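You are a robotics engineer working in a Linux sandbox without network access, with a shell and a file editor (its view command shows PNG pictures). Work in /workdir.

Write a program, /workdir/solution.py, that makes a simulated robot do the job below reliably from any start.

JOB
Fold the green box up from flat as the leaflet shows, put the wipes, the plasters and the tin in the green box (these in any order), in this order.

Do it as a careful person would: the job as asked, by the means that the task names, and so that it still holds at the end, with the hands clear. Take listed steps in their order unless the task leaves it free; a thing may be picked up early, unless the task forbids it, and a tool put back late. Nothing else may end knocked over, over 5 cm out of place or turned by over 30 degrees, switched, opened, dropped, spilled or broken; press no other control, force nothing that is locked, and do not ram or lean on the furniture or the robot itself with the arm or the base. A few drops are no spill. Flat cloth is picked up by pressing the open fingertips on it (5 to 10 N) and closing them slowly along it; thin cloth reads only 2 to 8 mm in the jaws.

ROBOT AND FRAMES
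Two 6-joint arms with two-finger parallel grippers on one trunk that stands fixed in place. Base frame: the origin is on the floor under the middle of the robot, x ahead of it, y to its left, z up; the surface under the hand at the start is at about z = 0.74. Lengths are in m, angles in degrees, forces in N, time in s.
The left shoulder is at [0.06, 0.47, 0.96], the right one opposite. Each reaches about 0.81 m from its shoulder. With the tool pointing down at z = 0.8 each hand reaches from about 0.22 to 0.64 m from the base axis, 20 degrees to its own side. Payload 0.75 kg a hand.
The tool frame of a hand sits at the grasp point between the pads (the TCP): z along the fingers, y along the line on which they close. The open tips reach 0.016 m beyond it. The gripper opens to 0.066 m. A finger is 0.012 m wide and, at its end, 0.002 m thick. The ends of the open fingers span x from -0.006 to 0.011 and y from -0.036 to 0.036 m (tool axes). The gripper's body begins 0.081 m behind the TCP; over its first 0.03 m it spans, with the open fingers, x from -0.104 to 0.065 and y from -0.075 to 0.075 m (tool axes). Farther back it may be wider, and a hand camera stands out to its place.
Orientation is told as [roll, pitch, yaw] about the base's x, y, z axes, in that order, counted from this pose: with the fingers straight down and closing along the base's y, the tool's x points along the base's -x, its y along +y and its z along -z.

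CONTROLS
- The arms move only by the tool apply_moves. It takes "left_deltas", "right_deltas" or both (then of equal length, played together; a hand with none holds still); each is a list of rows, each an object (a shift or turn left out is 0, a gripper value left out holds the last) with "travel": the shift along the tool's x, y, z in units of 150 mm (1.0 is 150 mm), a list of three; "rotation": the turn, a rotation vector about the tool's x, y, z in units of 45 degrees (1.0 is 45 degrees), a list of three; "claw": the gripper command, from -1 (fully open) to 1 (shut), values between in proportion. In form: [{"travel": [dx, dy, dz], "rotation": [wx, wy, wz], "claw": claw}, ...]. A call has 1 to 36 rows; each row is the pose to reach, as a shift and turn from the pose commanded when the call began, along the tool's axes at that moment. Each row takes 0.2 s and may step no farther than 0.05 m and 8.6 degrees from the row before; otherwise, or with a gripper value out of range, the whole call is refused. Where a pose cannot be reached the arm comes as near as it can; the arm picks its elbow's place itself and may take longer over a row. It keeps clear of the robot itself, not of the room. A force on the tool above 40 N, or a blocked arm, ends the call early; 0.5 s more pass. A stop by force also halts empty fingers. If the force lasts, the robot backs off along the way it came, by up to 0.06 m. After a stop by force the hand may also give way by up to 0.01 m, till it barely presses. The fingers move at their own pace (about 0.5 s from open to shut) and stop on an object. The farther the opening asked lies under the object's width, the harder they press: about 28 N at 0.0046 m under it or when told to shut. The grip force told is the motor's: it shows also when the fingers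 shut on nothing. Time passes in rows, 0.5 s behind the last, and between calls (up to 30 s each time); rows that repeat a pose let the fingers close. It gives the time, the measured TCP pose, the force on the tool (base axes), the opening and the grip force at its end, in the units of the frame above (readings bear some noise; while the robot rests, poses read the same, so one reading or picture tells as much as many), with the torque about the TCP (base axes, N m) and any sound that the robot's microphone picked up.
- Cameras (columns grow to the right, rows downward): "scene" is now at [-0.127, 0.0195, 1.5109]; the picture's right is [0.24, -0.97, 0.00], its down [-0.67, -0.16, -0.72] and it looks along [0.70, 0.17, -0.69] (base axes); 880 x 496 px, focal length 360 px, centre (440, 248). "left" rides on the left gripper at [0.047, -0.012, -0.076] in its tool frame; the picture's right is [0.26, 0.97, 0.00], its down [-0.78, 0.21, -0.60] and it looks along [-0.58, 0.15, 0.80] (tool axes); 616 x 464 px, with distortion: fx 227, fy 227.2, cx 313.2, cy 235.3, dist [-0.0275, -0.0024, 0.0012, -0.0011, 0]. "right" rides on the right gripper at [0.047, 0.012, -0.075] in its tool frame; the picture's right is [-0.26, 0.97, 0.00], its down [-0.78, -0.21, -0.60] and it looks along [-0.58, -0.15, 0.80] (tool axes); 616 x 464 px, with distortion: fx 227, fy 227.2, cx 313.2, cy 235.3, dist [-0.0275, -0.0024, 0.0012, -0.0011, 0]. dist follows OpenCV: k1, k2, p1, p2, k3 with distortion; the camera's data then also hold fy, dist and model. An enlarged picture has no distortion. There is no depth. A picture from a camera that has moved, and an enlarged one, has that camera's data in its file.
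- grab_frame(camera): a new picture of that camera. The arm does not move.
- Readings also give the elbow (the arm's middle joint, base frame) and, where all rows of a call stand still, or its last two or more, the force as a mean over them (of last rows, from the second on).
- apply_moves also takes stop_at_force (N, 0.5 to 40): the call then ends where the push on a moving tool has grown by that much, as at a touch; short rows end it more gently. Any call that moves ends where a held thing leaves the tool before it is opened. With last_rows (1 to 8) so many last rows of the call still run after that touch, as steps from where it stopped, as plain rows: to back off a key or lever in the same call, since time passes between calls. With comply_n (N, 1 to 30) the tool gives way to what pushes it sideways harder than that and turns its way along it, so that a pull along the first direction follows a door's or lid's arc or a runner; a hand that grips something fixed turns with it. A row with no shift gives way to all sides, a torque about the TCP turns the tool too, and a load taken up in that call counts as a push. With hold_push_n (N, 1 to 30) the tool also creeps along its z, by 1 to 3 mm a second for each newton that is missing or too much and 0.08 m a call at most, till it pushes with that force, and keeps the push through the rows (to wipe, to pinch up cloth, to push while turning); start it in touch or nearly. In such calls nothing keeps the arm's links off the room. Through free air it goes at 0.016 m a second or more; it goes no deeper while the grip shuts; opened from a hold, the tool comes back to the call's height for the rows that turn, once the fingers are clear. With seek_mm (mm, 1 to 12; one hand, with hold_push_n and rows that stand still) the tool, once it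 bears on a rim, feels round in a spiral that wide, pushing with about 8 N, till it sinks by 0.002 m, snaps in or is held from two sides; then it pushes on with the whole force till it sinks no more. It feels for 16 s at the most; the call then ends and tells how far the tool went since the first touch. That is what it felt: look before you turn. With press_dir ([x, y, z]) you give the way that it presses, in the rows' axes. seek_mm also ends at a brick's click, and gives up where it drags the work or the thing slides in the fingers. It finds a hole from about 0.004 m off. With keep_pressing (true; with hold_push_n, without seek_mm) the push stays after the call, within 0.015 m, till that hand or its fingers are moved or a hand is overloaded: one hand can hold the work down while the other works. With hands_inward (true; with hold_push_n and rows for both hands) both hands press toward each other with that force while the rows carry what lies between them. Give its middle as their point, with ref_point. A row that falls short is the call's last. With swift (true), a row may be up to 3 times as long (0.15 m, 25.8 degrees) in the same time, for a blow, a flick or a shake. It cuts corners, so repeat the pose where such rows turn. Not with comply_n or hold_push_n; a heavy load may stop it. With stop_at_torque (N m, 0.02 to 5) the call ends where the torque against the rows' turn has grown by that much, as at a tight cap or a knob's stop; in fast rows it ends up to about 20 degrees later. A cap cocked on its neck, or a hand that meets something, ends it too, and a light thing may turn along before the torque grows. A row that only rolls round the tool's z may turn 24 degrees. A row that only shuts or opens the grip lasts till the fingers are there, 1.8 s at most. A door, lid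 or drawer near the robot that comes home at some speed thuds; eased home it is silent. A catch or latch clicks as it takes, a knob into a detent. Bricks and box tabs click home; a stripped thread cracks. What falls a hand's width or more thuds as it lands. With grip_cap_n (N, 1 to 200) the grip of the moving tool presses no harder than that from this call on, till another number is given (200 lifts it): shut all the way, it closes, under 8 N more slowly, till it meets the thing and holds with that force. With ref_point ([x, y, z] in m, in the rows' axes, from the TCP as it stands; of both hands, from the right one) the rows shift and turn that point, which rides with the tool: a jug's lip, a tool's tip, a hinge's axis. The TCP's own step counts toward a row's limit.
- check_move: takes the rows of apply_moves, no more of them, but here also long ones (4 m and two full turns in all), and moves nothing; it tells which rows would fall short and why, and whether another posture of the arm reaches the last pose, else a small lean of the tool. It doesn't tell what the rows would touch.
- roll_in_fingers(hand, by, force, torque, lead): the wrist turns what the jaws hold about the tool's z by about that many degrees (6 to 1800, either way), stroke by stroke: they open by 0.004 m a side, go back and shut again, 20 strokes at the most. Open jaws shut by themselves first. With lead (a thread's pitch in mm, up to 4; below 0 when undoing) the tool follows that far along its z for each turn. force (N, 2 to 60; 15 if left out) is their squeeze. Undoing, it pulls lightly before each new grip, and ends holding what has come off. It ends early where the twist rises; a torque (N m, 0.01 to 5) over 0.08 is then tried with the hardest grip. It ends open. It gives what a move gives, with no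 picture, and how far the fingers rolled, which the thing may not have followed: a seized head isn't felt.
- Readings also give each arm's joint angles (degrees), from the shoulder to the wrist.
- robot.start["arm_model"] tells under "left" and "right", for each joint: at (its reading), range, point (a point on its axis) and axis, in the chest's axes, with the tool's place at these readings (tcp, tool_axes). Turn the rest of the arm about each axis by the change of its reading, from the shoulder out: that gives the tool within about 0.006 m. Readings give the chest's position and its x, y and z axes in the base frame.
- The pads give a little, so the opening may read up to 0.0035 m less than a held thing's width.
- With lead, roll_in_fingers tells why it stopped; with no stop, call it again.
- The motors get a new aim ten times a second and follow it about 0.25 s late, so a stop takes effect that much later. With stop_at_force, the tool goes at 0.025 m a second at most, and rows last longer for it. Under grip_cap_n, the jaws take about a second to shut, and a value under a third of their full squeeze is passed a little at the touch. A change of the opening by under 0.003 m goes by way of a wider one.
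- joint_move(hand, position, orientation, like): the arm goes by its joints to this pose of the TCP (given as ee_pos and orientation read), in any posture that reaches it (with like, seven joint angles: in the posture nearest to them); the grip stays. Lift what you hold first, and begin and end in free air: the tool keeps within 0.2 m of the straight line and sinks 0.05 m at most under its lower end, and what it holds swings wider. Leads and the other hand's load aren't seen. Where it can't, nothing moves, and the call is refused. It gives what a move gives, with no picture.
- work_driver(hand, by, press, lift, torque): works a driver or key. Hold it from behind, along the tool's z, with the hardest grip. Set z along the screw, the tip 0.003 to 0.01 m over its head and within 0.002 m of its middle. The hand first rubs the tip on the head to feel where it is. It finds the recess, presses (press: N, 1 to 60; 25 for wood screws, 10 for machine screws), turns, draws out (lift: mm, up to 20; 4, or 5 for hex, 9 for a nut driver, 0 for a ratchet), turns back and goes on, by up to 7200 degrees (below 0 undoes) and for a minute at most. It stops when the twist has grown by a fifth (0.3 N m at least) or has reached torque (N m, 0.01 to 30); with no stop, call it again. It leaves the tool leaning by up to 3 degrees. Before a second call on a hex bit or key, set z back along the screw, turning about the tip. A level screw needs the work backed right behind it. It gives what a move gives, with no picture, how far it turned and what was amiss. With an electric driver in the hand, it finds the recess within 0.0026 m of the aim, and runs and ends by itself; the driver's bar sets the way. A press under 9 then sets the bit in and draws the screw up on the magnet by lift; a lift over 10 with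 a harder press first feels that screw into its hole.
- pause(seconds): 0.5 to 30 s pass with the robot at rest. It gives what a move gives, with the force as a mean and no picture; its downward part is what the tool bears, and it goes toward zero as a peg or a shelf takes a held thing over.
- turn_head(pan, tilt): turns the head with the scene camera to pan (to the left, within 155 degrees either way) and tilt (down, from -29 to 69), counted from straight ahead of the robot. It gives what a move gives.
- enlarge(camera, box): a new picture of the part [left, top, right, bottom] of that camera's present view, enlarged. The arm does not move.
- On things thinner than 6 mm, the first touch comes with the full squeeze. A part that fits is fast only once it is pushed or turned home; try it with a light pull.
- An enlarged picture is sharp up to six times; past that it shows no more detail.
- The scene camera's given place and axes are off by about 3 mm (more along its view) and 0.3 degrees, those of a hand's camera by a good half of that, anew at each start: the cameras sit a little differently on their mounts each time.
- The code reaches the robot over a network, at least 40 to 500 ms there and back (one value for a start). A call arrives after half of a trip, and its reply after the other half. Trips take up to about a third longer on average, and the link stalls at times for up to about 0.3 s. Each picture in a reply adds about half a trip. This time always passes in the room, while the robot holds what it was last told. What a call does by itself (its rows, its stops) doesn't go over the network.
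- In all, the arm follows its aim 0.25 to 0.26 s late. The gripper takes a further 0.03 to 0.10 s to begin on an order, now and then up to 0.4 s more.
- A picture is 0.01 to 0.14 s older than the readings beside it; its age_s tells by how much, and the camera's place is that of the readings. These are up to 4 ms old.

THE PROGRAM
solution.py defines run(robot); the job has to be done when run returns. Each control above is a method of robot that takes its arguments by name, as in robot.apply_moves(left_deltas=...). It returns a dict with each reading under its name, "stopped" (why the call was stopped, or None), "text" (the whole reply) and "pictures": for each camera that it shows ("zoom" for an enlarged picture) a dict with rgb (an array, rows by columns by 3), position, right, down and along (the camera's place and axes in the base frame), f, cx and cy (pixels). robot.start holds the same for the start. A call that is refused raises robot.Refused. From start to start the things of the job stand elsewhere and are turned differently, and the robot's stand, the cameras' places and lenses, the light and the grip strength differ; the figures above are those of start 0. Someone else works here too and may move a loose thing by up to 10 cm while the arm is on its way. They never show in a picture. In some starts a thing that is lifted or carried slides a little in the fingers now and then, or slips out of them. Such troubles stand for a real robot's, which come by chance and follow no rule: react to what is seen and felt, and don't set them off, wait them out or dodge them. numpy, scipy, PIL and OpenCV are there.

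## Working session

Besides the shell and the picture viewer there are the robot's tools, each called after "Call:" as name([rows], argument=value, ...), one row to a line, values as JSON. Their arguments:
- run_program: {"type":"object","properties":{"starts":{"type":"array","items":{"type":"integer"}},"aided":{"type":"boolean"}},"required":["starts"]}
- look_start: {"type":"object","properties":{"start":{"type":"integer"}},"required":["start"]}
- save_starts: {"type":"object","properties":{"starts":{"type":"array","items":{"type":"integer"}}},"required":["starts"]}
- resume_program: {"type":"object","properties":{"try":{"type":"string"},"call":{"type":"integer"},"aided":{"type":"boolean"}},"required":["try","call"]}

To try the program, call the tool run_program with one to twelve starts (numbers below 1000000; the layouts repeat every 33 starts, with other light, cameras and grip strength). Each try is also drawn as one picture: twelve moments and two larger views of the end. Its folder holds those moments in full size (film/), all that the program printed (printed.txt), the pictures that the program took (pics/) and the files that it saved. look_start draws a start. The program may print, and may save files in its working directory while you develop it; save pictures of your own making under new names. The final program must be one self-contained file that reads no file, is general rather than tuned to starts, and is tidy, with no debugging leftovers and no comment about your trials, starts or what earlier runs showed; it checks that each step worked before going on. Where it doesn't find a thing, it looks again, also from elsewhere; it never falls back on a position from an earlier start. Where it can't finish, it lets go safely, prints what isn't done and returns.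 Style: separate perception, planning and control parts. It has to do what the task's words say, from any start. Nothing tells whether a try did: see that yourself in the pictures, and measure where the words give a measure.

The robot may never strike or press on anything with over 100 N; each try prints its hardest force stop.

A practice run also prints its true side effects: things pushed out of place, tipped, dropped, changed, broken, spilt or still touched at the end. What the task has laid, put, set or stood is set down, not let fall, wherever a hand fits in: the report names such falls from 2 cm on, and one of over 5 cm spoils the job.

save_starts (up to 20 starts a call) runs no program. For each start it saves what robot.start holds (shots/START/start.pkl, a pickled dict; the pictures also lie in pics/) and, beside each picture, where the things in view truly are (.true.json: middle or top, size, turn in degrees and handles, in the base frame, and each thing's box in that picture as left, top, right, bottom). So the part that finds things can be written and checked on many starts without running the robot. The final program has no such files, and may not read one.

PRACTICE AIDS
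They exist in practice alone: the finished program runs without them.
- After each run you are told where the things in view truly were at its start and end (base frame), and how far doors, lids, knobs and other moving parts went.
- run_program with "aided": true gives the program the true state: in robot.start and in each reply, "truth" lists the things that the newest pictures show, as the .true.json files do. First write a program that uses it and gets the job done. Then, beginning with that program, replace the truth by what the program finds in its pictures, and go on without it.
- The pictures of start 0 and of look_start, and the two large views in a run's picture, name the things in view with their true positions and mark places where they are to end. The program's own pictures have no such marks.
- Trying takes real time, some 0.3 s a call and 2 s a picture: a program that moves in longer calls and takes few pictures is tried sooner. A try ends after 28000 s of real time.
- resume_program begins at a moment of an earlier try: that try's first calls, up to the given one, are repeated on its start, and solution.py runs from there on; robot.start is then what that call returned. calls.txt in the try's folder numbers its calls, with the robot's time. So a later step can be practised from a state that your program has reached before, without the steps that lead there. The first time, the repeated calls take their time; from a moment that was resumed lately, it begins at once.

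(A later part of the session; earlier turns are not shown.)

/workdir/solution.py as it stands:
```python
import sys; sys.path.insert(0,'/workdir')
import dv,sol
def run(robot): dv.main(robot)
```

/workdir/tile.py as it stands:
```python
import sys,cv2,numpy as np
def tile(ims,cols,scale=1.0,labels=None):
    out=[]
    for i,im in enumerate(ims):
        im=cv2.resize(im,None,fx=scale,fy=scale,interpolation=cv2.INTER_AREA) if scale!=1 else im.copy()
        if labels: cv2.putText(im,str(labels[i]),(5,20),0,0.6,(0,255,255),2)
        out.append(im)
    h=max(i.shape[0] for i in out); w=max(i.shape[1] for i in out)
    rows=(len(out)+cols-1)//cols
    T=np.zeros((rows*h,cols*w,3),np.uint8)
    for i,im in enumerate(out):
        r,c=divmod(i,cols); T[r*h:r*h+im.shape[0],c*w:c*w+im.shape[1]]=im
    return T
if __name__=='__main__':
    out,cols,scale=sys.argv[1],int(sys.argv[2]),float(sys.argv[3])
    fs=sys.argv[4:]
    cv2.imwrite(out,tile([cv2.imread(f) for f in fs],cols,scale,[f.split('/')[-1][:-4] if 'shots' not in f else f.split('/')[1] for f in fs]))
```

View /workdir/v/a.png

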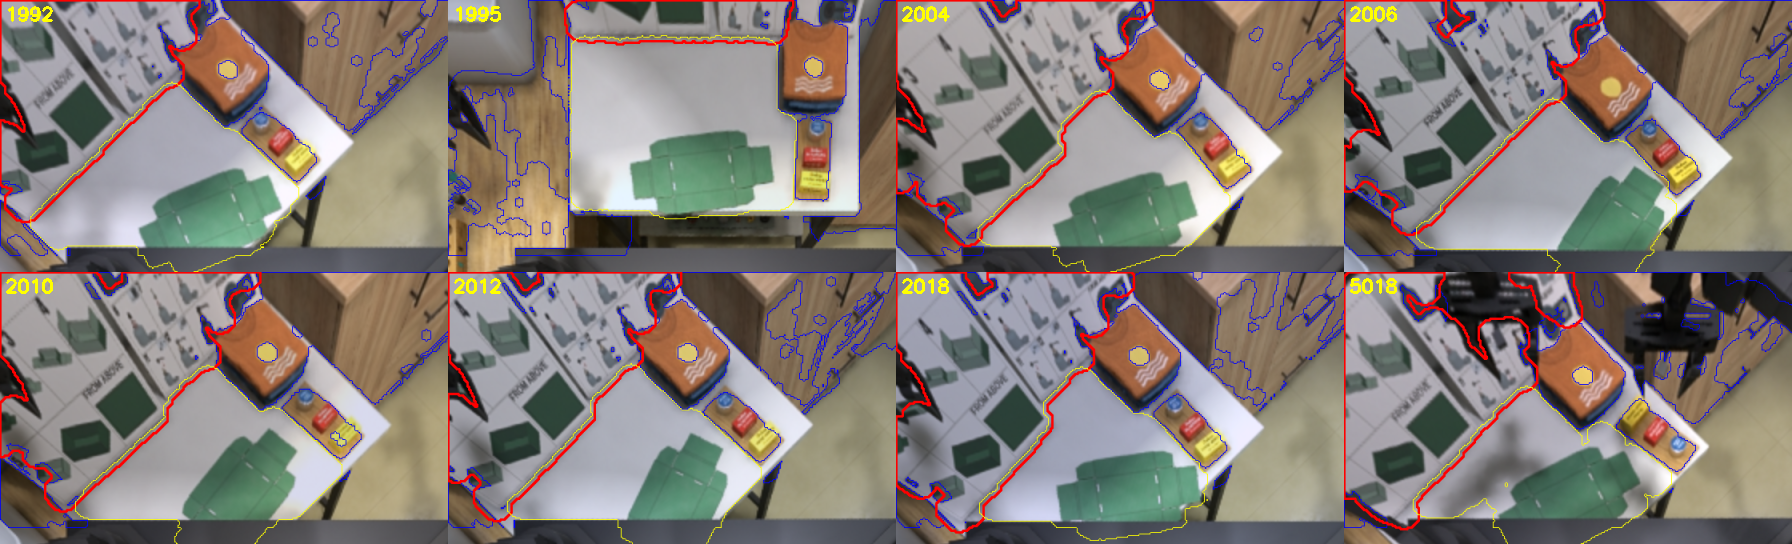

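```bash
cd /workdir; wc -l src/*; cat build.py; cat t14.py
```

```text
   256 src/a_geo.py
   255 src/b_see.py
   134 src/c_find.py
    69 src/d_goods.py
   542 src/e_plan.py
   535 src/g_ctl.py
   481 src/h_job.py
  2272 total
import glob,sys
code=''.join(open(f).read() for f in sorted(glob.glob('/workdir/src/[a-z]_*.py')))
open('/workdir/sol.py','w').write(code)
if 'final' in sys.argv: open('/workdir/solution.py','w').write(code)
from t9 import *
import glob,os,json
from tile import tile
def cases():
    if os.path.exists('v/cases.pkl'): return pickle.load(open('v/cases.pkl','rb'))
    out=[]
    for run in sorted(glob.glob('runs/09[1479]*')):
        cs=sorted(int(os.path.basename(f)[:-4]) for f in glob.glob(run+'/st/*.pkl'))
        if len(cs)<4: continue
        T=pickle.load(open(run+'/st/%d.pkl'%cs[0],'rb'))['T']; T2=pickle.load(open(run+'/st/%d.pkl'%cs[3],'rb'))['T']
        fs=[f for f in sorted(glob.glob(run+'/pics/*_scene.png')) if not os.path.basename(f).startswith('000')]
        j=json.load(open(fs[0][:-4]+'.json')); j['rgb']=cv2.imread(fs[0])[...,::-1]
        out.append((run.split('start')[1],j,{**T2,**T}))
    for i in range(5000,5020): out.append((str(i),shots_start(i)['pictures']['scene'],shots_truth(i)))
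    pickle.dump(out,open('v/cases.pkl','wb')); return out
def show(pic,m,extra=None):
    col,sh=from_above(pic); im=np.clip(col*150,0,255).astype(np.uint8)[...,::-1].copy()
    if extra is not None: im[extra]=im[extra]//2+np.uint8([127,0,127])
    im=cv2.resize(im,None,fx=2,fy=2)
    for f,cc in ((m.to_low,(255,0,0)),(m.to_tall,(0,0,255)),(m.to_rim,(0,255,255))):
        k=cv2.resize((f<0 if cc!=(0,255,255) else f>0).astype(np.uint8),None,fx=2,fy=2,interpolation=cv2.INTER_NEAREST)
        cv2.drawContours(im,cv2.findContours(k,cv2.RETR_LIST,cv2.CHAIN_APPROX_NONE)[0],-1,cc,2 if cc==(0,0,255) else 1)
    return im[::-1,::-1][:340,:560].copy()
if __name__=='__main__':
    ims=[];labs=[]
    for name,j,T in cases():
        pic=Picture(j,'scene'); m=TableMap(pic,true_box(T)); t=T.get('box leaflet'); e=''
        if t:
            R=rot(Z,t['yaw']); P=np.array(t['centre'])+np.c_[np.linspace(-0.5,0.5,7)*t['size'][0],np.full(7,-t['size'][1]/2),np.zeros(7)]@R.T
            e=(read_map(m.to_tall,P)*1e3).round().astype(int)
        g=min(read_map(m.to_tall,np.array(T[n]['centre'])) for n in GOODS if n in T)
        print(name,e,'goods %.0f'%(g*1e3),end=' | ')
        if name in sys.argv or 'all' in sys.argv: ims.append(show(pic,m,getattr(m,'extra',None))); labs.append(name)
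    if ims: cv2.imwrite('v/a.png',tile(ims,6 if len(ims)>16 else 4,0.55 if len(ims)>16 else 0.8,labs))
```

```bash
cd /workdir; cat src/c_find.py
```

```text
CELL = 0.005
GRID = np.stack(np.meshgrid(np.arange(-0.1, 1.0, CELL), np.arange(-0.7, 0.9, CELL), [TABLE_Z], indexing="ij"), -1)[:, :, 0]
DECK_SHADOW = 0.2
WHITE_MARGIN = 0.02  # the unprinted foot of a leaflet looks like the table


def cell_of(P):
    return (P[..., :2] - GRID[0, 0, :2]) / CELL


def morph(mask, operation, radius):
    size = 2 * round(radius / CELL) + 1
    disc = cv2.getStructuringElement(cv2.MORPH_ELLIPSE, (size, size))
    return cv2.morphologyEx(mask.astype(np.uint8), operation, disc) > 0


def distance_to(mask):
    """Distance of each cell from the mask, negative inside it."""
    outside, inside = (cv2.distanceTransform(m.astype(np.uint8), cv2.DIST_L2, 5) for m in (~mask, mask))
    return np.clip((outside - inside) * CELL, -1, 1)


def from_above(pic):
    """The picture laid onto the table's plane, and which cells it shows."""
    return pic.sample(pic.project(GRID)), pic.shows(GRID) & (GRID[..., 0] > DECK_SHADOW)


def silhouette(box, pic):
    """The cells of the table's plane that the box covers in the picture."""
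    mask = np.zeros(GRID.shape[:2], np.uint8)
    for name, panel in PANELS.items():
        ray = box.point(name, panel["corners"]) - pic.p
        cells = cell_of(pic.p + ray * (TABLE_Z - pic.p[2]) / ray[:, 2:])
        cv2.fillConvexPoly(mask, np.round(cells[:, ::-1] * 16).astype(np.int32), 1, shift=4)
    return morph(mask, cv2.MORPH_CLOSE, CELL)


def search_box(box, pic, turns, within):
    """The place (x, y, yaw) near the box's own where its shape best covers the green in the picture."""
    colour, shown = from_above(pic)
    green = np.where(is_card(colour), 1.0, np.where(is_robot(colour) | is_goods(colour), 0.0, -1.0)) * shown
    half = round(0.26 / CELL)
    green = np.pad(green, half).astype(np.float32)
    i, j = np.round(cell_of(box.p)).astype(int)
    near, found = np.linalg.norm(GRID - box.p, axis=-1) < within, []
    for yaw in box.yaw + turns:
        shape = silhouette(box.moved([*GRID[i, j, :2], yaw]), pic)
        template = np.pad(2.0 * shape - morph(shape, cv2.MORPH_DILATE, 0.015), half)
        template = template[i:i + 2 * half + 1, j:j + 2 * half + 1].astype(np.float32)
        score = np.where(near, cv2.matchTemplate(green, template, cv2.TM_CCORR), -np.inf)
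        found.append((score.max(), *GRID.reshape(-1, 3)[score.argmax(), :2], yaw))
    return np.array(max(found)[1:])


def refold(box, pics, part):
    """The box with the crease angles of one wall, ear or end flap that agree best with the pictures."""
    moving = MOVES_WITH[:, HINGES.index(part + "o" if part in ("L", "R") else part)]

    def rating(shape):
        confirmed, denied = evidence(shape, pics, 6)
        return confirmed.sum() - denied.sum() if shape is box or confirmed[moving].sum() > 5 else -np.inf

    def best(shapes):
        return max([box] + [box.folded(**shape) for shape in shapes], key=rating)

    if part not in ("L", "R"):
        return best({part: angle} for angle in range(-60 if part in EARS else -4, 112, 4))
    outer, strip, inner = (part + panel for panel in "oti")
    bends = {0, 105, 180, round(box.angle[strip] + box.angle[inner])}
    box = best({outer: angle, strip: bend / 2, inner: bend / 2} for angle in range(-2, 95, 4) for bend in bends)
    return best({strip: bend / 2, inner: bend / 2} for bend in range(0, 185, 6))


class Sighting:
    """A belief fitted to pictures, with how well they bear it out."""

    def __init__(self, prior, pics, reaches):
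        self.belief = prior.fitted(pics, reaches)
        self.box = self.belief.box
        confirmed, denied = evidence(self.box, pics)
        self.confirmed, self.score = confirmed.sum(), confirmed.sum() - denied.sum()
        self.doubt = (denied.sum() + 10) / (confirmed.sum() + 1)
        wrong = [name for name, yes, no in zip(HINGES, confirmed[1:], denied[1:]) if no > 3 + 0.4 * yes]
        self.wrong = {name[0] if name[-1] in "oti" else name for name in wrong}


def sight_box(prior, pics, changed=(), reaches=(16, 10, 6, 4, 3)):
    """Fits the belief to the pictures, and tries other angles for the parts that may have changed."""
    best, parts = Sighting(prior, pics, reaches), set(changed)
    for _ in range(2):
        box, start = best.box, prior.copy()
        for part in sorted(parts, key=lambda name: (name not in ("F", "B"), name)):
            box = refold(box, pics, part)
        angles = {name: box.angle[name] for name in HINGES if abs(box.angle[name] - best.box.angle[name]) > 3}
        if not angles:
            break
        if prior.C[0, 0] > 0.003 ** 2:
            start.x[:3] = best.box.state[:3]
        start.expect(5, **angles)
        trial = Sighting(start, pics, reaches[-4:])
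        if trial.score < best.score + 4 or trial.confirmed < best.confirmed + 2:
            break
        best, prior, parts = trial, start, trial.wrong & parts
    return best


class TableMap:
    """Distances on the table's plane: to low things, to tall things, and to the end of the free table top."""

    def __init__(self, pic, box):
        colour, shown = from_above(pic)
        covered = morph(silhouette(box, pic), cv2.MORPH_DILATE, 0.015)
        white = np.median(colour[morph(covered, cv2.MORPH_DILATE, 0.04) & ~covered & shown], 0)
        colour = colour * white.mean() / white
        light = colour.mean(-1)
        tint = np.ptp(colour, axis=-1) / (light + 0.05)
        pale = shown & (tint < 0.2) & ~is_robot(colour)
        contrast = np.abs(light - cv2.GaussianBlur(light, (0, 0), 1.2)) / (light + 0.01)
        plain = morph(pale & (contrast < 0.025) | covered, cv2.MORPH_OPEN, 0.03)
        labels = cv2.connectedComponents(plain.astype(np.uint8), connectivity=4)[1]
        table = labels == labels[tuple(np.round(cell_of(box.p)).astype(int))]
        table = morph(table, cv2.MORPH_DILATE, 0.01) & (pale | covered)
        red, green, blue = np.moveaxis(colour, -1, 0)
        coloured = shown & ~is_robot(colour) & ((red > 1.2 * green) | (blue > 1.3 * red) | (tint > 0.7))
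        low = morph(morph(coloured & ~covered, cv2.MORPH_CLOSE, 0.01), cv2.MORPH_OPEN, 0.01)
        low |= morph(low, cv2.MORPH_DILATE, 0.07) & shown & ~table & ~covered & (light < 0.6 * np.median(light[table]))
        printed = morph((pale | shown & is_card(colour)) & ~table & ~low, cv2.MORPH_CLOSE, 0.01)
        patches = cv2.connectedComponents(morph(printed, cv2.MORPH_OPEN, 0.03).astype(np.uint8))[1]
        inner = np.where(morph(patches > 0, cv2.MORPH_ERODE, 0.02), patches, 0)
        marks = np.bincount(inner.ravel(), ((contrast > 0.06) & (light > 0.55)).ravel(), patches.max() + 1)
        tall = (patches > 0) & (marks[patches] * CELL ** 2 > 0.003)
        self.to_low, self.to_tall, self.to_rim = distance_to(low), distance_to(tall) - WHITE_MARGIN, distance_to(~table)
```

```bash
cd /workdir; cat src/h_job.py
```

```text
# ---------------------------------------------------------------------------------------------
# JOB
# ---------------------------------------------------------------------------------------------

HEAD_VIEWS = ((10, 55), (-15, 60), (35, 55))
CALIBRATION_VIEWS = ((0, 0), (22, 55), (-22, -55), (0, 20))
SHIFTS = np.array([(0, 0, 0), (20, 0, 0), (-20, 0, 0), (0, 14, 0), (0, -14, 0)]) * MM
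SURE, UNSURE, FOUND, STILL_THERE = 0.25, 0.6, 0.7, 0.5
UPRIGHT, LEANING_OUT, LEANING_IN = 89, 87, 90.6
PINCH_ROLLS = (-2.0, -1.4, -2.6)
ATTEMPTS = {"pinch": 10, "raise": 5, "tuck": 6}


class Unfinished(Exception):
    """The job cannot be carried on."""


class Job:
    def __init__(self, robot):
        self.rig = Rig(robot)
        self.left, self.right = self.rig.arms["left"], self.rig.arms["right"]
        self.planner, self.calibrated, self.attempts, self.clicks = None, set(), Counter(), Counter()
        self.outside, self.inside, self.packed = {}, {}, set()

    @property
    def box(self):
        return self.rig.belief.box

    @property
    def latched(self):
        """The ends whose two tabs have clicked."""
        return [end for end in "LR" if self.clicks[end] >= 2]

    def travel(self, arm, p, R, opening=None, floor=TRAVEL_Z, **options):
        """Takes a hand to a pose through free air, by way of its parking place if need be."""
        here, axes = arm.goal
        if np.linalg.norm(p - here) < 0.03 and np.linalg.norm(rotvec(axes.T @ R)) < 20:
            return arm.go(p, R, opening, **options)
        if here[2] < floor - 0.005:
            arm.rise(floor - here[2])
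        high = p + Z * max(0, floor - p[2])
        path = arm.swing_path(high, R, floor)
        if self.planner and not self.planner.is_clear(arm.hand, [arm.wanted] + path):
            arm.swing(arm.swing_path(PARK[arm.hand][0], arm.goal[1], floor), opening, **options)
            path = arm.swing_path(high, R, floor)
        arm.swing(path + ([arm.joints(q, R) for q in np.linspace(high, p, 9)] if high[2] > p[2] else []), opening, **options)

    def park(self, arm):
        if np.linalg.norm(arm.goal[0] - PARK[arm.hand][0]) > 0.03:
            arm.swing(arm.swing_path(*PARK[arm.hand], min(TRAVEL_Z, arm.goal[0][2])))
            arm.command(*arm.aim)

    def let_go(self):
        """Puts back what a hand carries, opens the jaws a little and lifts both hands clear."""
        for arm in self.rig.arms.values():
            try:
                if arm.holding:
                    self.travel(arm, *at_height(arm.origin, CARRY_Z), floor=CARRY_Z)
                    set_down(arm, arm.origin)
            except Interrupted:
                arm.take_over()
            arm.load = None
            try:
                if arm.width < 0.025:
                    arm.grip(0.03)
                elif arm.told("grip_force") > 3:
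                    arm.grip(min(arm.width + 0.01, FULL_OPEN))
                if arm.goal[0][2] < TRAVEL_Z:
                    arm.back_off(0.03, loaded=True)
                    arm.grip(FULL_OPEN)
                    arm.rise(max(TRAVEL_Z - arm.goal[0][2], 0))
                    arm.rise(0.02)
            except Interrupted:
                arm.take_over()

    def survey(self):
        """Parks the hands, finds the blank and maps the table."""
        for arm in self.rig.arms.values():
            arm.take_over(PARK[arm.hand])
            self.park(arm)
        ahead = Box(np.r_[0.35, 0.0, 0, np.zeros(len(HINGES))])
        for pan, tilt in HEAD_VIEWS:
            self.rig.call("turn_head", pan=pan, tilt=tilt)
            spot = search_box(ahead, self.rig.picture("scene"), np.arange(-90, 90, 4), 0.6)
            belief = self.rig.belief.copy()
            belief.assume(np.arange(15), ahead.moved(spot).state, [0.01, 0.01, 3] + [1] * len(HINGES))
            sighting = sight_box(belief, [self.rig.close_up(belief.box.p, 100)])
            if sighting.doubt < UNSURE:
                self.rig.belief = sighting.belief
                self.planner = Planner(self.rig, TableMap(self.rig.overview, self.box))
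                return
        raise Unfinished("the flat box was not found")

    def pictures(self, point, arms):
        return [self.rig.close_up(point + Z * 0.03)] + [self.rig.picture(arm.hand) for arm in arms]

    def sight(self, prior, pics, changed=(), reaches=(16, 10, 6, 4, 3)):
        """Fits a belief to the pictures; what is latched is known, an end that has not clicked may have sprung out."""
        prior = prior.copy()
        prior.loosen(BOX, [0.0005, 0.0005, 0.2] + [0.3] * len(HINGES))
        for end in self.latched:
            prior.expect(0.5, **locked_angles(end))
        if len(self.latched) == 2:
            prior.expect(1.2, F=87, B=87)
        for pic in pics[1:]:
            prior.loosen(ARM[pic.source], ARM_DRIFT)
        priors, changed = [prior], [part for part in changed if part[0] not in self.latched]
        for end in "LR":
            if end in changed and is_locked(prior.box, end):
                curled = prior.box.folded(**curled_angles(end))
                priors.append(prior.copy())
                priors[-1].expect(6, **curled_angles(end) | sprung_back(curled))
        return max((sight_box(prior, pics, changed, reaches) for prior in priors), key=lambda sighting: sighting.score)

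    def observe(self, arms, changed=()):
        """Updates the belief from where the hands are; tells whether the box showed well enough for that."""
        sighting = self.sight(self.rig.belief, self.pictures(self.box.p, arms), changed)
        unmoved = np.abs((sighting.box.state - self.box.state)[:3] / [0.003, 0.003, 1.5]).max() < 1
        if seen := sighting.doubt < (UNSURE if unmoved else SURE):
            self.rig.belief = sighting.belief
        return seen

    def look(self, arms, changed=()):
        if not self.observe(arms, changed):
            self.look_again(changed)

    def look_again(self, changed=()):
        """Takes the hands out of the way and searches for the box, from one view after another."""
        self.let_go()
        self.park(self.right)
        self.expect_change(**sprung_back(self.box))
        for attempt, (pan, tilt) in enumerate(HEAD_VIEWS):
            self.park(self.left)
            self.rig.call("turn_head", pan=pan, tilt=tilt)
            found = self.box.moved(search_box(self.box, self.rig.picture("scene"), np.arange(-60, 61, 3), 0.16 + 0.1 * attempt))
            pics = self.pictures(found.p, [])
            if view := self.planner.view_pose("left", found.p):
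                self.travel(self.left, *view, FULL_OPEN)
                pics.append(self.rig.picture("left"))
            sightings = []
            for shift in SHIFTS:
                prior = self.rig.belief.copy()
                prior.assume(np.arange(3), [*found.point("base", shift)[:2], found.yaw], [0.01, 0.01, 3])
                sightings.append(self.sight(prior, pics, ALL_PARTS if attempt else changed))
                if sightings[-1].doubt < SURE / 2:
                    break
            best = max(sightings, key=lambda sighting: sighting.score)
            if best.doubt < (SURE, 0.4, UNSURE)[attempt]:
                self.rig.belief = best.belief
                return
        raise Unfinished("the box cannot be made out")

    def calibrate(self, arm):
        """Looks at the box from several sides, which shows how the arm's readings err."""
        if arm.hand in self.calibrated:
            return
        self.count(f"calibrating the {arm.hand} arm", 3)
        self.park(arm.partner)
        seen = 0
        for roll, spin in CALIBRATION_VIEWS:
            view = self.planner.view_pose(arm.hand, self.box.p, roll, spin)
            if view:
                self.travel(arm, *view, FULL_OPEN)
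                reaches = (40, 40, 25, 12, 8, 4, 3)[2 * (seen > 1):]
                sighting = self.sight(self.rig.belief, self.pictures(self.box.p, [arm]), reaches=reaches)
                if sighting.doubt < SURE:
                    self.rig.belief, seen = sighting.belief, seen + 1
        if seen < 2:
            raise Interrupted(f"the {arm.hand} camera does not show the box")
        self.calibrated.add(arm.hand)

    def get_ready(self, ways):
        """Brings the hands to where their ways begin and makes sure that the box is still in place."""
        before, arms = self.box, [self.rig.arms[way.hand] for way in ways]
        for arm in arms:
            self.calibrate(arm)
        if self.right not in arms:
            self.park(self.right)
        for arm, way in zip(arms, ways):
            self.travel(arm, *way.start(before))
        self.look(arms)
        at_start = all(np.linalg.norm(arm.goal[0] - way.start(self.box)[0]) < 0.015 for arm, way in zip(arms, ways))
        return at_start and abs(self.box.yaw - before.yaw) < 5

    def expect_change(self, spot=None, **angles):
        belief = self.rig.belief
        belief.assume(np.arange(3), self.box.state[:3] if spot is None else spot, [0.01, 0.01, 5])
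        belief.loosen(slice(3, 15), [2] * len(HINGES))
        belief.expect(6, **angles)

    def move_box(self, way, path):
        if not self.get_ready([way]):
            return
        path = path + np.outer(np.linspace(1, 0, len(path)), self.box.state[:3] - path[0])
        (slide_box if "wall" in way.options else drag_box)(self.left, self.box, path, **way.options)
        self.expect_change(path[-1])
        self.look([self.left])

    def fold(self, step, way):
        if self.get_ready([way]):
            options = dict(way.options)
            if step.kind == "pinch":
                options["roll"] = PINCH_ROLLS[(self.attempts[step.name] - 1) % 3] if self.box.angle[step.part] < 8 else 0
            FOLDS[step.kind](self.left, self.box, step.part, **options)
            self.expect_change(**step.result)
            self.look([self.left], [step.part])

    def walls_held(self, end, **angles):
        """With this end's flap held up, looks at the box; returns the long walls' angles, or None if they do not show."""
        self.expect_change(**angles, **{end + "o": 88}, **dict.fromkeys(EARS, 90))
        if not self.observe([self.left, self.right], ("F", "B", other(end))):
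            return None
        walls = [self.box.angle[wall] for wall in "FB"]
        if self.box.angle[end + "o"] < 70 or min(walls) < 77:
            raise Interrupted("the walls have not come up")
        return walls

    def square_up(self, end, lean, along):
        """Draws both long walls upright by the far ears: leaning either way, they keep the flap from going home."""
        for target in (UPRIGHT - 3, UPRIGHT, UPRIGHT, UPRIGHT):
            draw_walls_up(self.right, self.box, other(end), lean, along, target)
            walls = self.walls_held(end, F=target + 1, B=target + 1)
            if not walls or LEANING_OUT < min(walls) and max(walls) < LEANING_IN:
                return

    def tuck(self, step, ways):
        """Locks one end with the left hand while the right hand holds the other end."""
        if not self.get_ready(ways):
            return
        end, held, curled = step.part, other(step.part), is_curled(self.box, step.part)
        if is_locked(self.box, held):
            hold_end(self.right, self.box, held, **ways[1].options)
            lift_flap(self.left, self.box, end)
            self.walls_held(end)
        else:
            along = hold_ears(self.right, self.box, held, **ways[1].options)
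            lift_flap(self.left, self.box, end)
            self.square_up(end, along=along, **ways[1].options)
        if not curled:
            push_flap_over(self.left, self.box, end)
        roll_flap(self.left, self.box, end, ROLL_CURLED if curled else ROLL_IN)
        self.right.back_off(0.07, loaded=True)
        self.right.command(*self.right.aim)
        self.expect_change(**step.result, **{held + "F": 85, held + "B": 85})
        self.look([self.left, self.right], [end, held])

    def count(self, name, limit):
        self.attempts[name] += 1
        if self.attempts[name] > limit:
            raise Unfinished(f"gave up on: {name}")
        print(f"{self.rig.readings['time']:4.0f} s  {name}")

    def make_room(self, steps, margin):
        """Moves the box if the steps have too little margin where it is and more elsewhere; tells whether it did."""
        move = f"move the box to {steps[0].name}"
        if margin >= ENOUGH or self.attempts[move] >= 6:
            return False
        way, path, better = self.planner.relocation(self.box, steps)
        if better < margin + 0.006 or len(path) < 2:
            return False
        self.attempts[move] += 1
        self.move_box(way, path)
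        return True

    def next_fold(self, groups):
        """Does one of the folds that are due, or moves the box to where it can be done."""
        rated = [(step, *self.planner.best_ways(step, self.box, 0.012 if step.kind == "tuck" else 0.04)) for step in groups[0]]
        step, ways, margin = max(rated, key=lambda option: option[2])
        if self.make_room([later for group in groups for later in group], margin):
            return
        if margin < -0.005:
            raise Unfinished(f"no place found to {step.name}")
        if step.kind == "tuck" and "right" not in self.calibrated:
            return self.calibrate(self.right)
        self.count(step.name, ATTEMPTS.get(step.kind, 5))
        clicks, before = self.rig.clicks, self.box
        try:
            self.tuck(step, ways) if step.kind == "tuck" else self.fold(step, ways[0])
        except Interrupted as reason:
            print(f"Interrupted ({step.name}):", reason)
            self.attempts[f"{step.name} in vain"] += isinstance(reason, OutOfReach)
            self.look_again(step.touches)
        finally:
            self.clicks[step.part] += self.rig.clicks - clicks
        self.attempts[f"{step.name} in vain"] += not step.has_advanced(before, self.box)
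        if self.attempts[f"{step.name} in vain"] >= 2:
            self.planner.setbacks.append((step.name, self.box.state[:3]))
            del self.attempts[f"{step.name} in vain"]

    def fold_box(self):
        while groups := folds_to_do(self.box, self.latched):
            try:
                self.calibrate(self.left)
                self.next_fold(groups)
            except Interrupted as reason:
                print("Interrupted:", reason)
                self.look_again()

    @property
    def things(self):
        """The goods where they were last seen; those inside the box move with it."""
        return self.outside | {name: thing.carried(ORIGIN, frame_of(self.box)) for name, thing in self.inside.items()}

    def note(self, thing):
        self.forget(thing.name)
        if self.box.room_inside(thing.p) > 0:
            self.inside[thing.name] = thing.carried(frame_of(self.box), ORIGIN)
        else:
            self.outside[thing.name] = thing

    def forget(self, name):
        self.outside.pop(name, None)
        self.inside.pop(name, None)

    def searching_pictures(self, last):
        """Pictures of the table: as things stand, then with the hands aside, then from the hands' own cameras."""
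        yield self.rig.picture("scene")
        for arm in self.rig.arms.values():
            self.park(arm)
        for pan, tilt in HEAD_VIEWS[::-1]:
            self.rig.call("turn_head", pan=pan, tilt=tilt)
            yield self.rig.picture("scene")
        for place in [self.box.p] + ([last.p] if last else []):
            for arm in self.rig.arms.values():
                if view := self.planner.view_pose(arm.hand, place):
                    self.travel(arm, *view, FULL_OPEN)
                    yield self.rig.picture(arm.hand)
                    self.park(arm)

    def find(self, name):
        """Searches for one of the goods, in one picture after another."""
        last = self.things.get(name)
        for pic in self.searching_pictures(last):
            for place in likely_places(name, pic):
                thing, sureness = sight_thing(name, place, self.rig.close_up(place, 45) if pic.source == "scene" else pic, self.box)
                if sureness > FOUND:
                    return self.note(thing)
                if last and sureness > STILL_THERE and np.linalg.norm(thing.p - last.p) < 0.012:
                    return self.note(last.placed(np.r_[thing.p[:2], last.p[2]], last.R))
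        self.forget(name)
        raise Unfinished(f"the {name} cannot be found")

    def check(self, thing, spread, arm, scene=True):
        """Fits a thing to the hand's view of it, else to the scene camera's; None if it is not there."""
        for camera in (arm.hand, "scene")[:1 + scene]:
            pic = self.rig.close_up(thing.p, 45) if camera == "scene" else self.rig.picture(camera)
            seen, sureness = fit_thing(thing, spread, [Patches(thing.name, pic)], self.box)
            if sureness > FOUND:
                return seen
        return None

    def packing(self, name):
        thing, others = self.things[name], [thing for thing in self.things.values() if thing.name != name]
        slot = free_slot(thing, [local for local in self.inside.values() if local.name != name])
        pitches = [pitch for pitch in PITCHES if releases(slot, pitch)]
        return Packing(thing, self.planner.grasps(thing, [self.box, *others], pitches), slot)

    def pull_out(self, thing):
        """Draws one of the goods from a place where the jaws cannot get round it."""
        self.count(f"pulling the {thing.name} within reach", 3)
        if not (way := self.planner.pull(thing)):
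            raise Unfinished(f"no way found to take the {thing.name}")
        arm = self.rig.arms[way.hand]
        self.calibrate(arm)
        self.park(arm.partner)
        self.travel(arm, way.points[0], way.axes[0], 0.03)
        if self.check(thing, AT_REST, arm):
            drag(arm, list(zip(way.points[1:], way.axes[1:])), 0.03, 6)

    def approach(self, arm, thing, grasp):
        """Comes down toward one of the goods, looking on the way; returns it as last seen, or None if it has moved."""
        self.travel(arm, *grasp.hover(thing, TRAVEL_Z), grasp.opening)
        for height in (TRAVEL_Z, thing.top + grasp.dip + 0.025):
            arm.go(*grasp.hover(thing, height))
            seen = self.check(thing, AT_REST, arm)
            if not seen or np.linalg.norm(seen.p - thing.p) > 0.015:
                return arm.go(*grasp.hover(thing, TRAVEL_Z))
            thing = seen.placed(seen.p, thing.R) if thing.round else seen
        return thing

    def transfer(self, step, way):
        """Carries one of the goods to its slot, and looks before taking it and before setting it down."""
        arm, (grasp, release) = self.rig.arms[way.hand], way.options.values()
        self.calibrate(arm)
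        self.park(arm.partner)
        try:
            if not (thing := self.approach(arm, step.thing, grasp)):
                return
            pick_up(arm, thing, grasp)
        except Interrupted:
            self.planner.missed.append((step.thing.name, grasp.pose(step.thing)[1]))
            raise
        self.travel(arm, *at_height(way.start(self.box), CARRY_Z), floor=CARRY_Z)
        if not arm.holding:
            raise Interrupted(f"{thing.name}: slipped out")
        if not self.observe([arm]):
            raise Interrupted("the box is not where it was")
        slot = step.slot.carried(ORIGIN, frame_of(self.box))
        pose = release.pose(slot)
        held = slot.carried(pose, arm.pose)
        seen = self.check(held, IN_HAND, arm, scene=False) or held
        set_down(arm, (pose[0] + held.p - seen.p, pose[1]))
        self.expect_change()
        self.look([arm])
        seen = self.check(slot, ANYHOW, arm)
        if seen and lies_in(self.box, seen):
            self.note(seen)
            self.packed.add(thing.name)

    def next_transfer(self, name):
        """Puts one of the goods into the box, or moves the box to where that and what follows can be done."""
        self.find(name)
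        step = self.packing(name)
        if lies_in(self.box, step.thing) and not (self.outside and step.grasps):
            return self.packed.add(name)
        if not step.grasps:
            return self.pull_out(step.thing)
        later = [self.packing(other) for other in self.outside if other != name]
        steps = [step] + [other for other in later if other.grasps]
        ways, margins = zip(*(self.planner.best_ways(other, self.box, WANTED) for other in steps))
        first = not self.inside and not self.attempts[f"move the box to {step.name}"]
        if self.make_room(steps, min(margins) if first else margins[0]):
            return
        if margins[0] < -0.005:
            raise Unfinished(f"no place found to {step.name}")
        self.transfer(step, ways[0][0])

    def pack(self, name):
        while name not in self.packed:
            self.count(f"packing the {name}", 10)
            try:
                self.next_transfer(name)
            except Interrupted as reason:
                print(f"Interrupted (pack the {name}):", reason)
                self.look_again()

    def find_goods(self):
        """With the hands aside, looks where the box and the goods are, and which of them no longer lie in it."""
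        for arm in self.rig.arms.values():
            self.park(arm)
        self.look([])
        for name in GOODS:
            try:
                self.find(name)
            except Unfinished as reason:
                print("Not seen:", reason)
        self.packed = {name for name in self.packed if name in self.inside}

    def pack_goods(self):
        self.find_goods()
        for _ in range(2):
            for name in GOODS:
                try:
                    self.pack(name)
                except Unfinished as reason:
                    print("Left for now:", reason)
            self.find_goods()
            if len(self.packed) == len(GOODS):
                break

    def report(self):
        folds = [step.name for group in folds_to_do(self.box, self.latched) for step in group] if self.planner else ["all"]
        missing = [f"folding the box ({', '.join(folds)})"] if folds else []
        missing += [f"putting the {name} in" for name in GOODS if name not in self.packed]
        print("Not done: " + "; ".join(missing) if missing else "Done: the box is folded and holds all three goods.")

    def run(self):
        try:
            self.survey()
            self.fold_box()
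            self.pack_goods()
        except (Unfinished, Interrupted) as reason:
            print("Stopped:", reason)
            self.let_go()
        self.report()


def run(robot):
    Job(robot).run()
```

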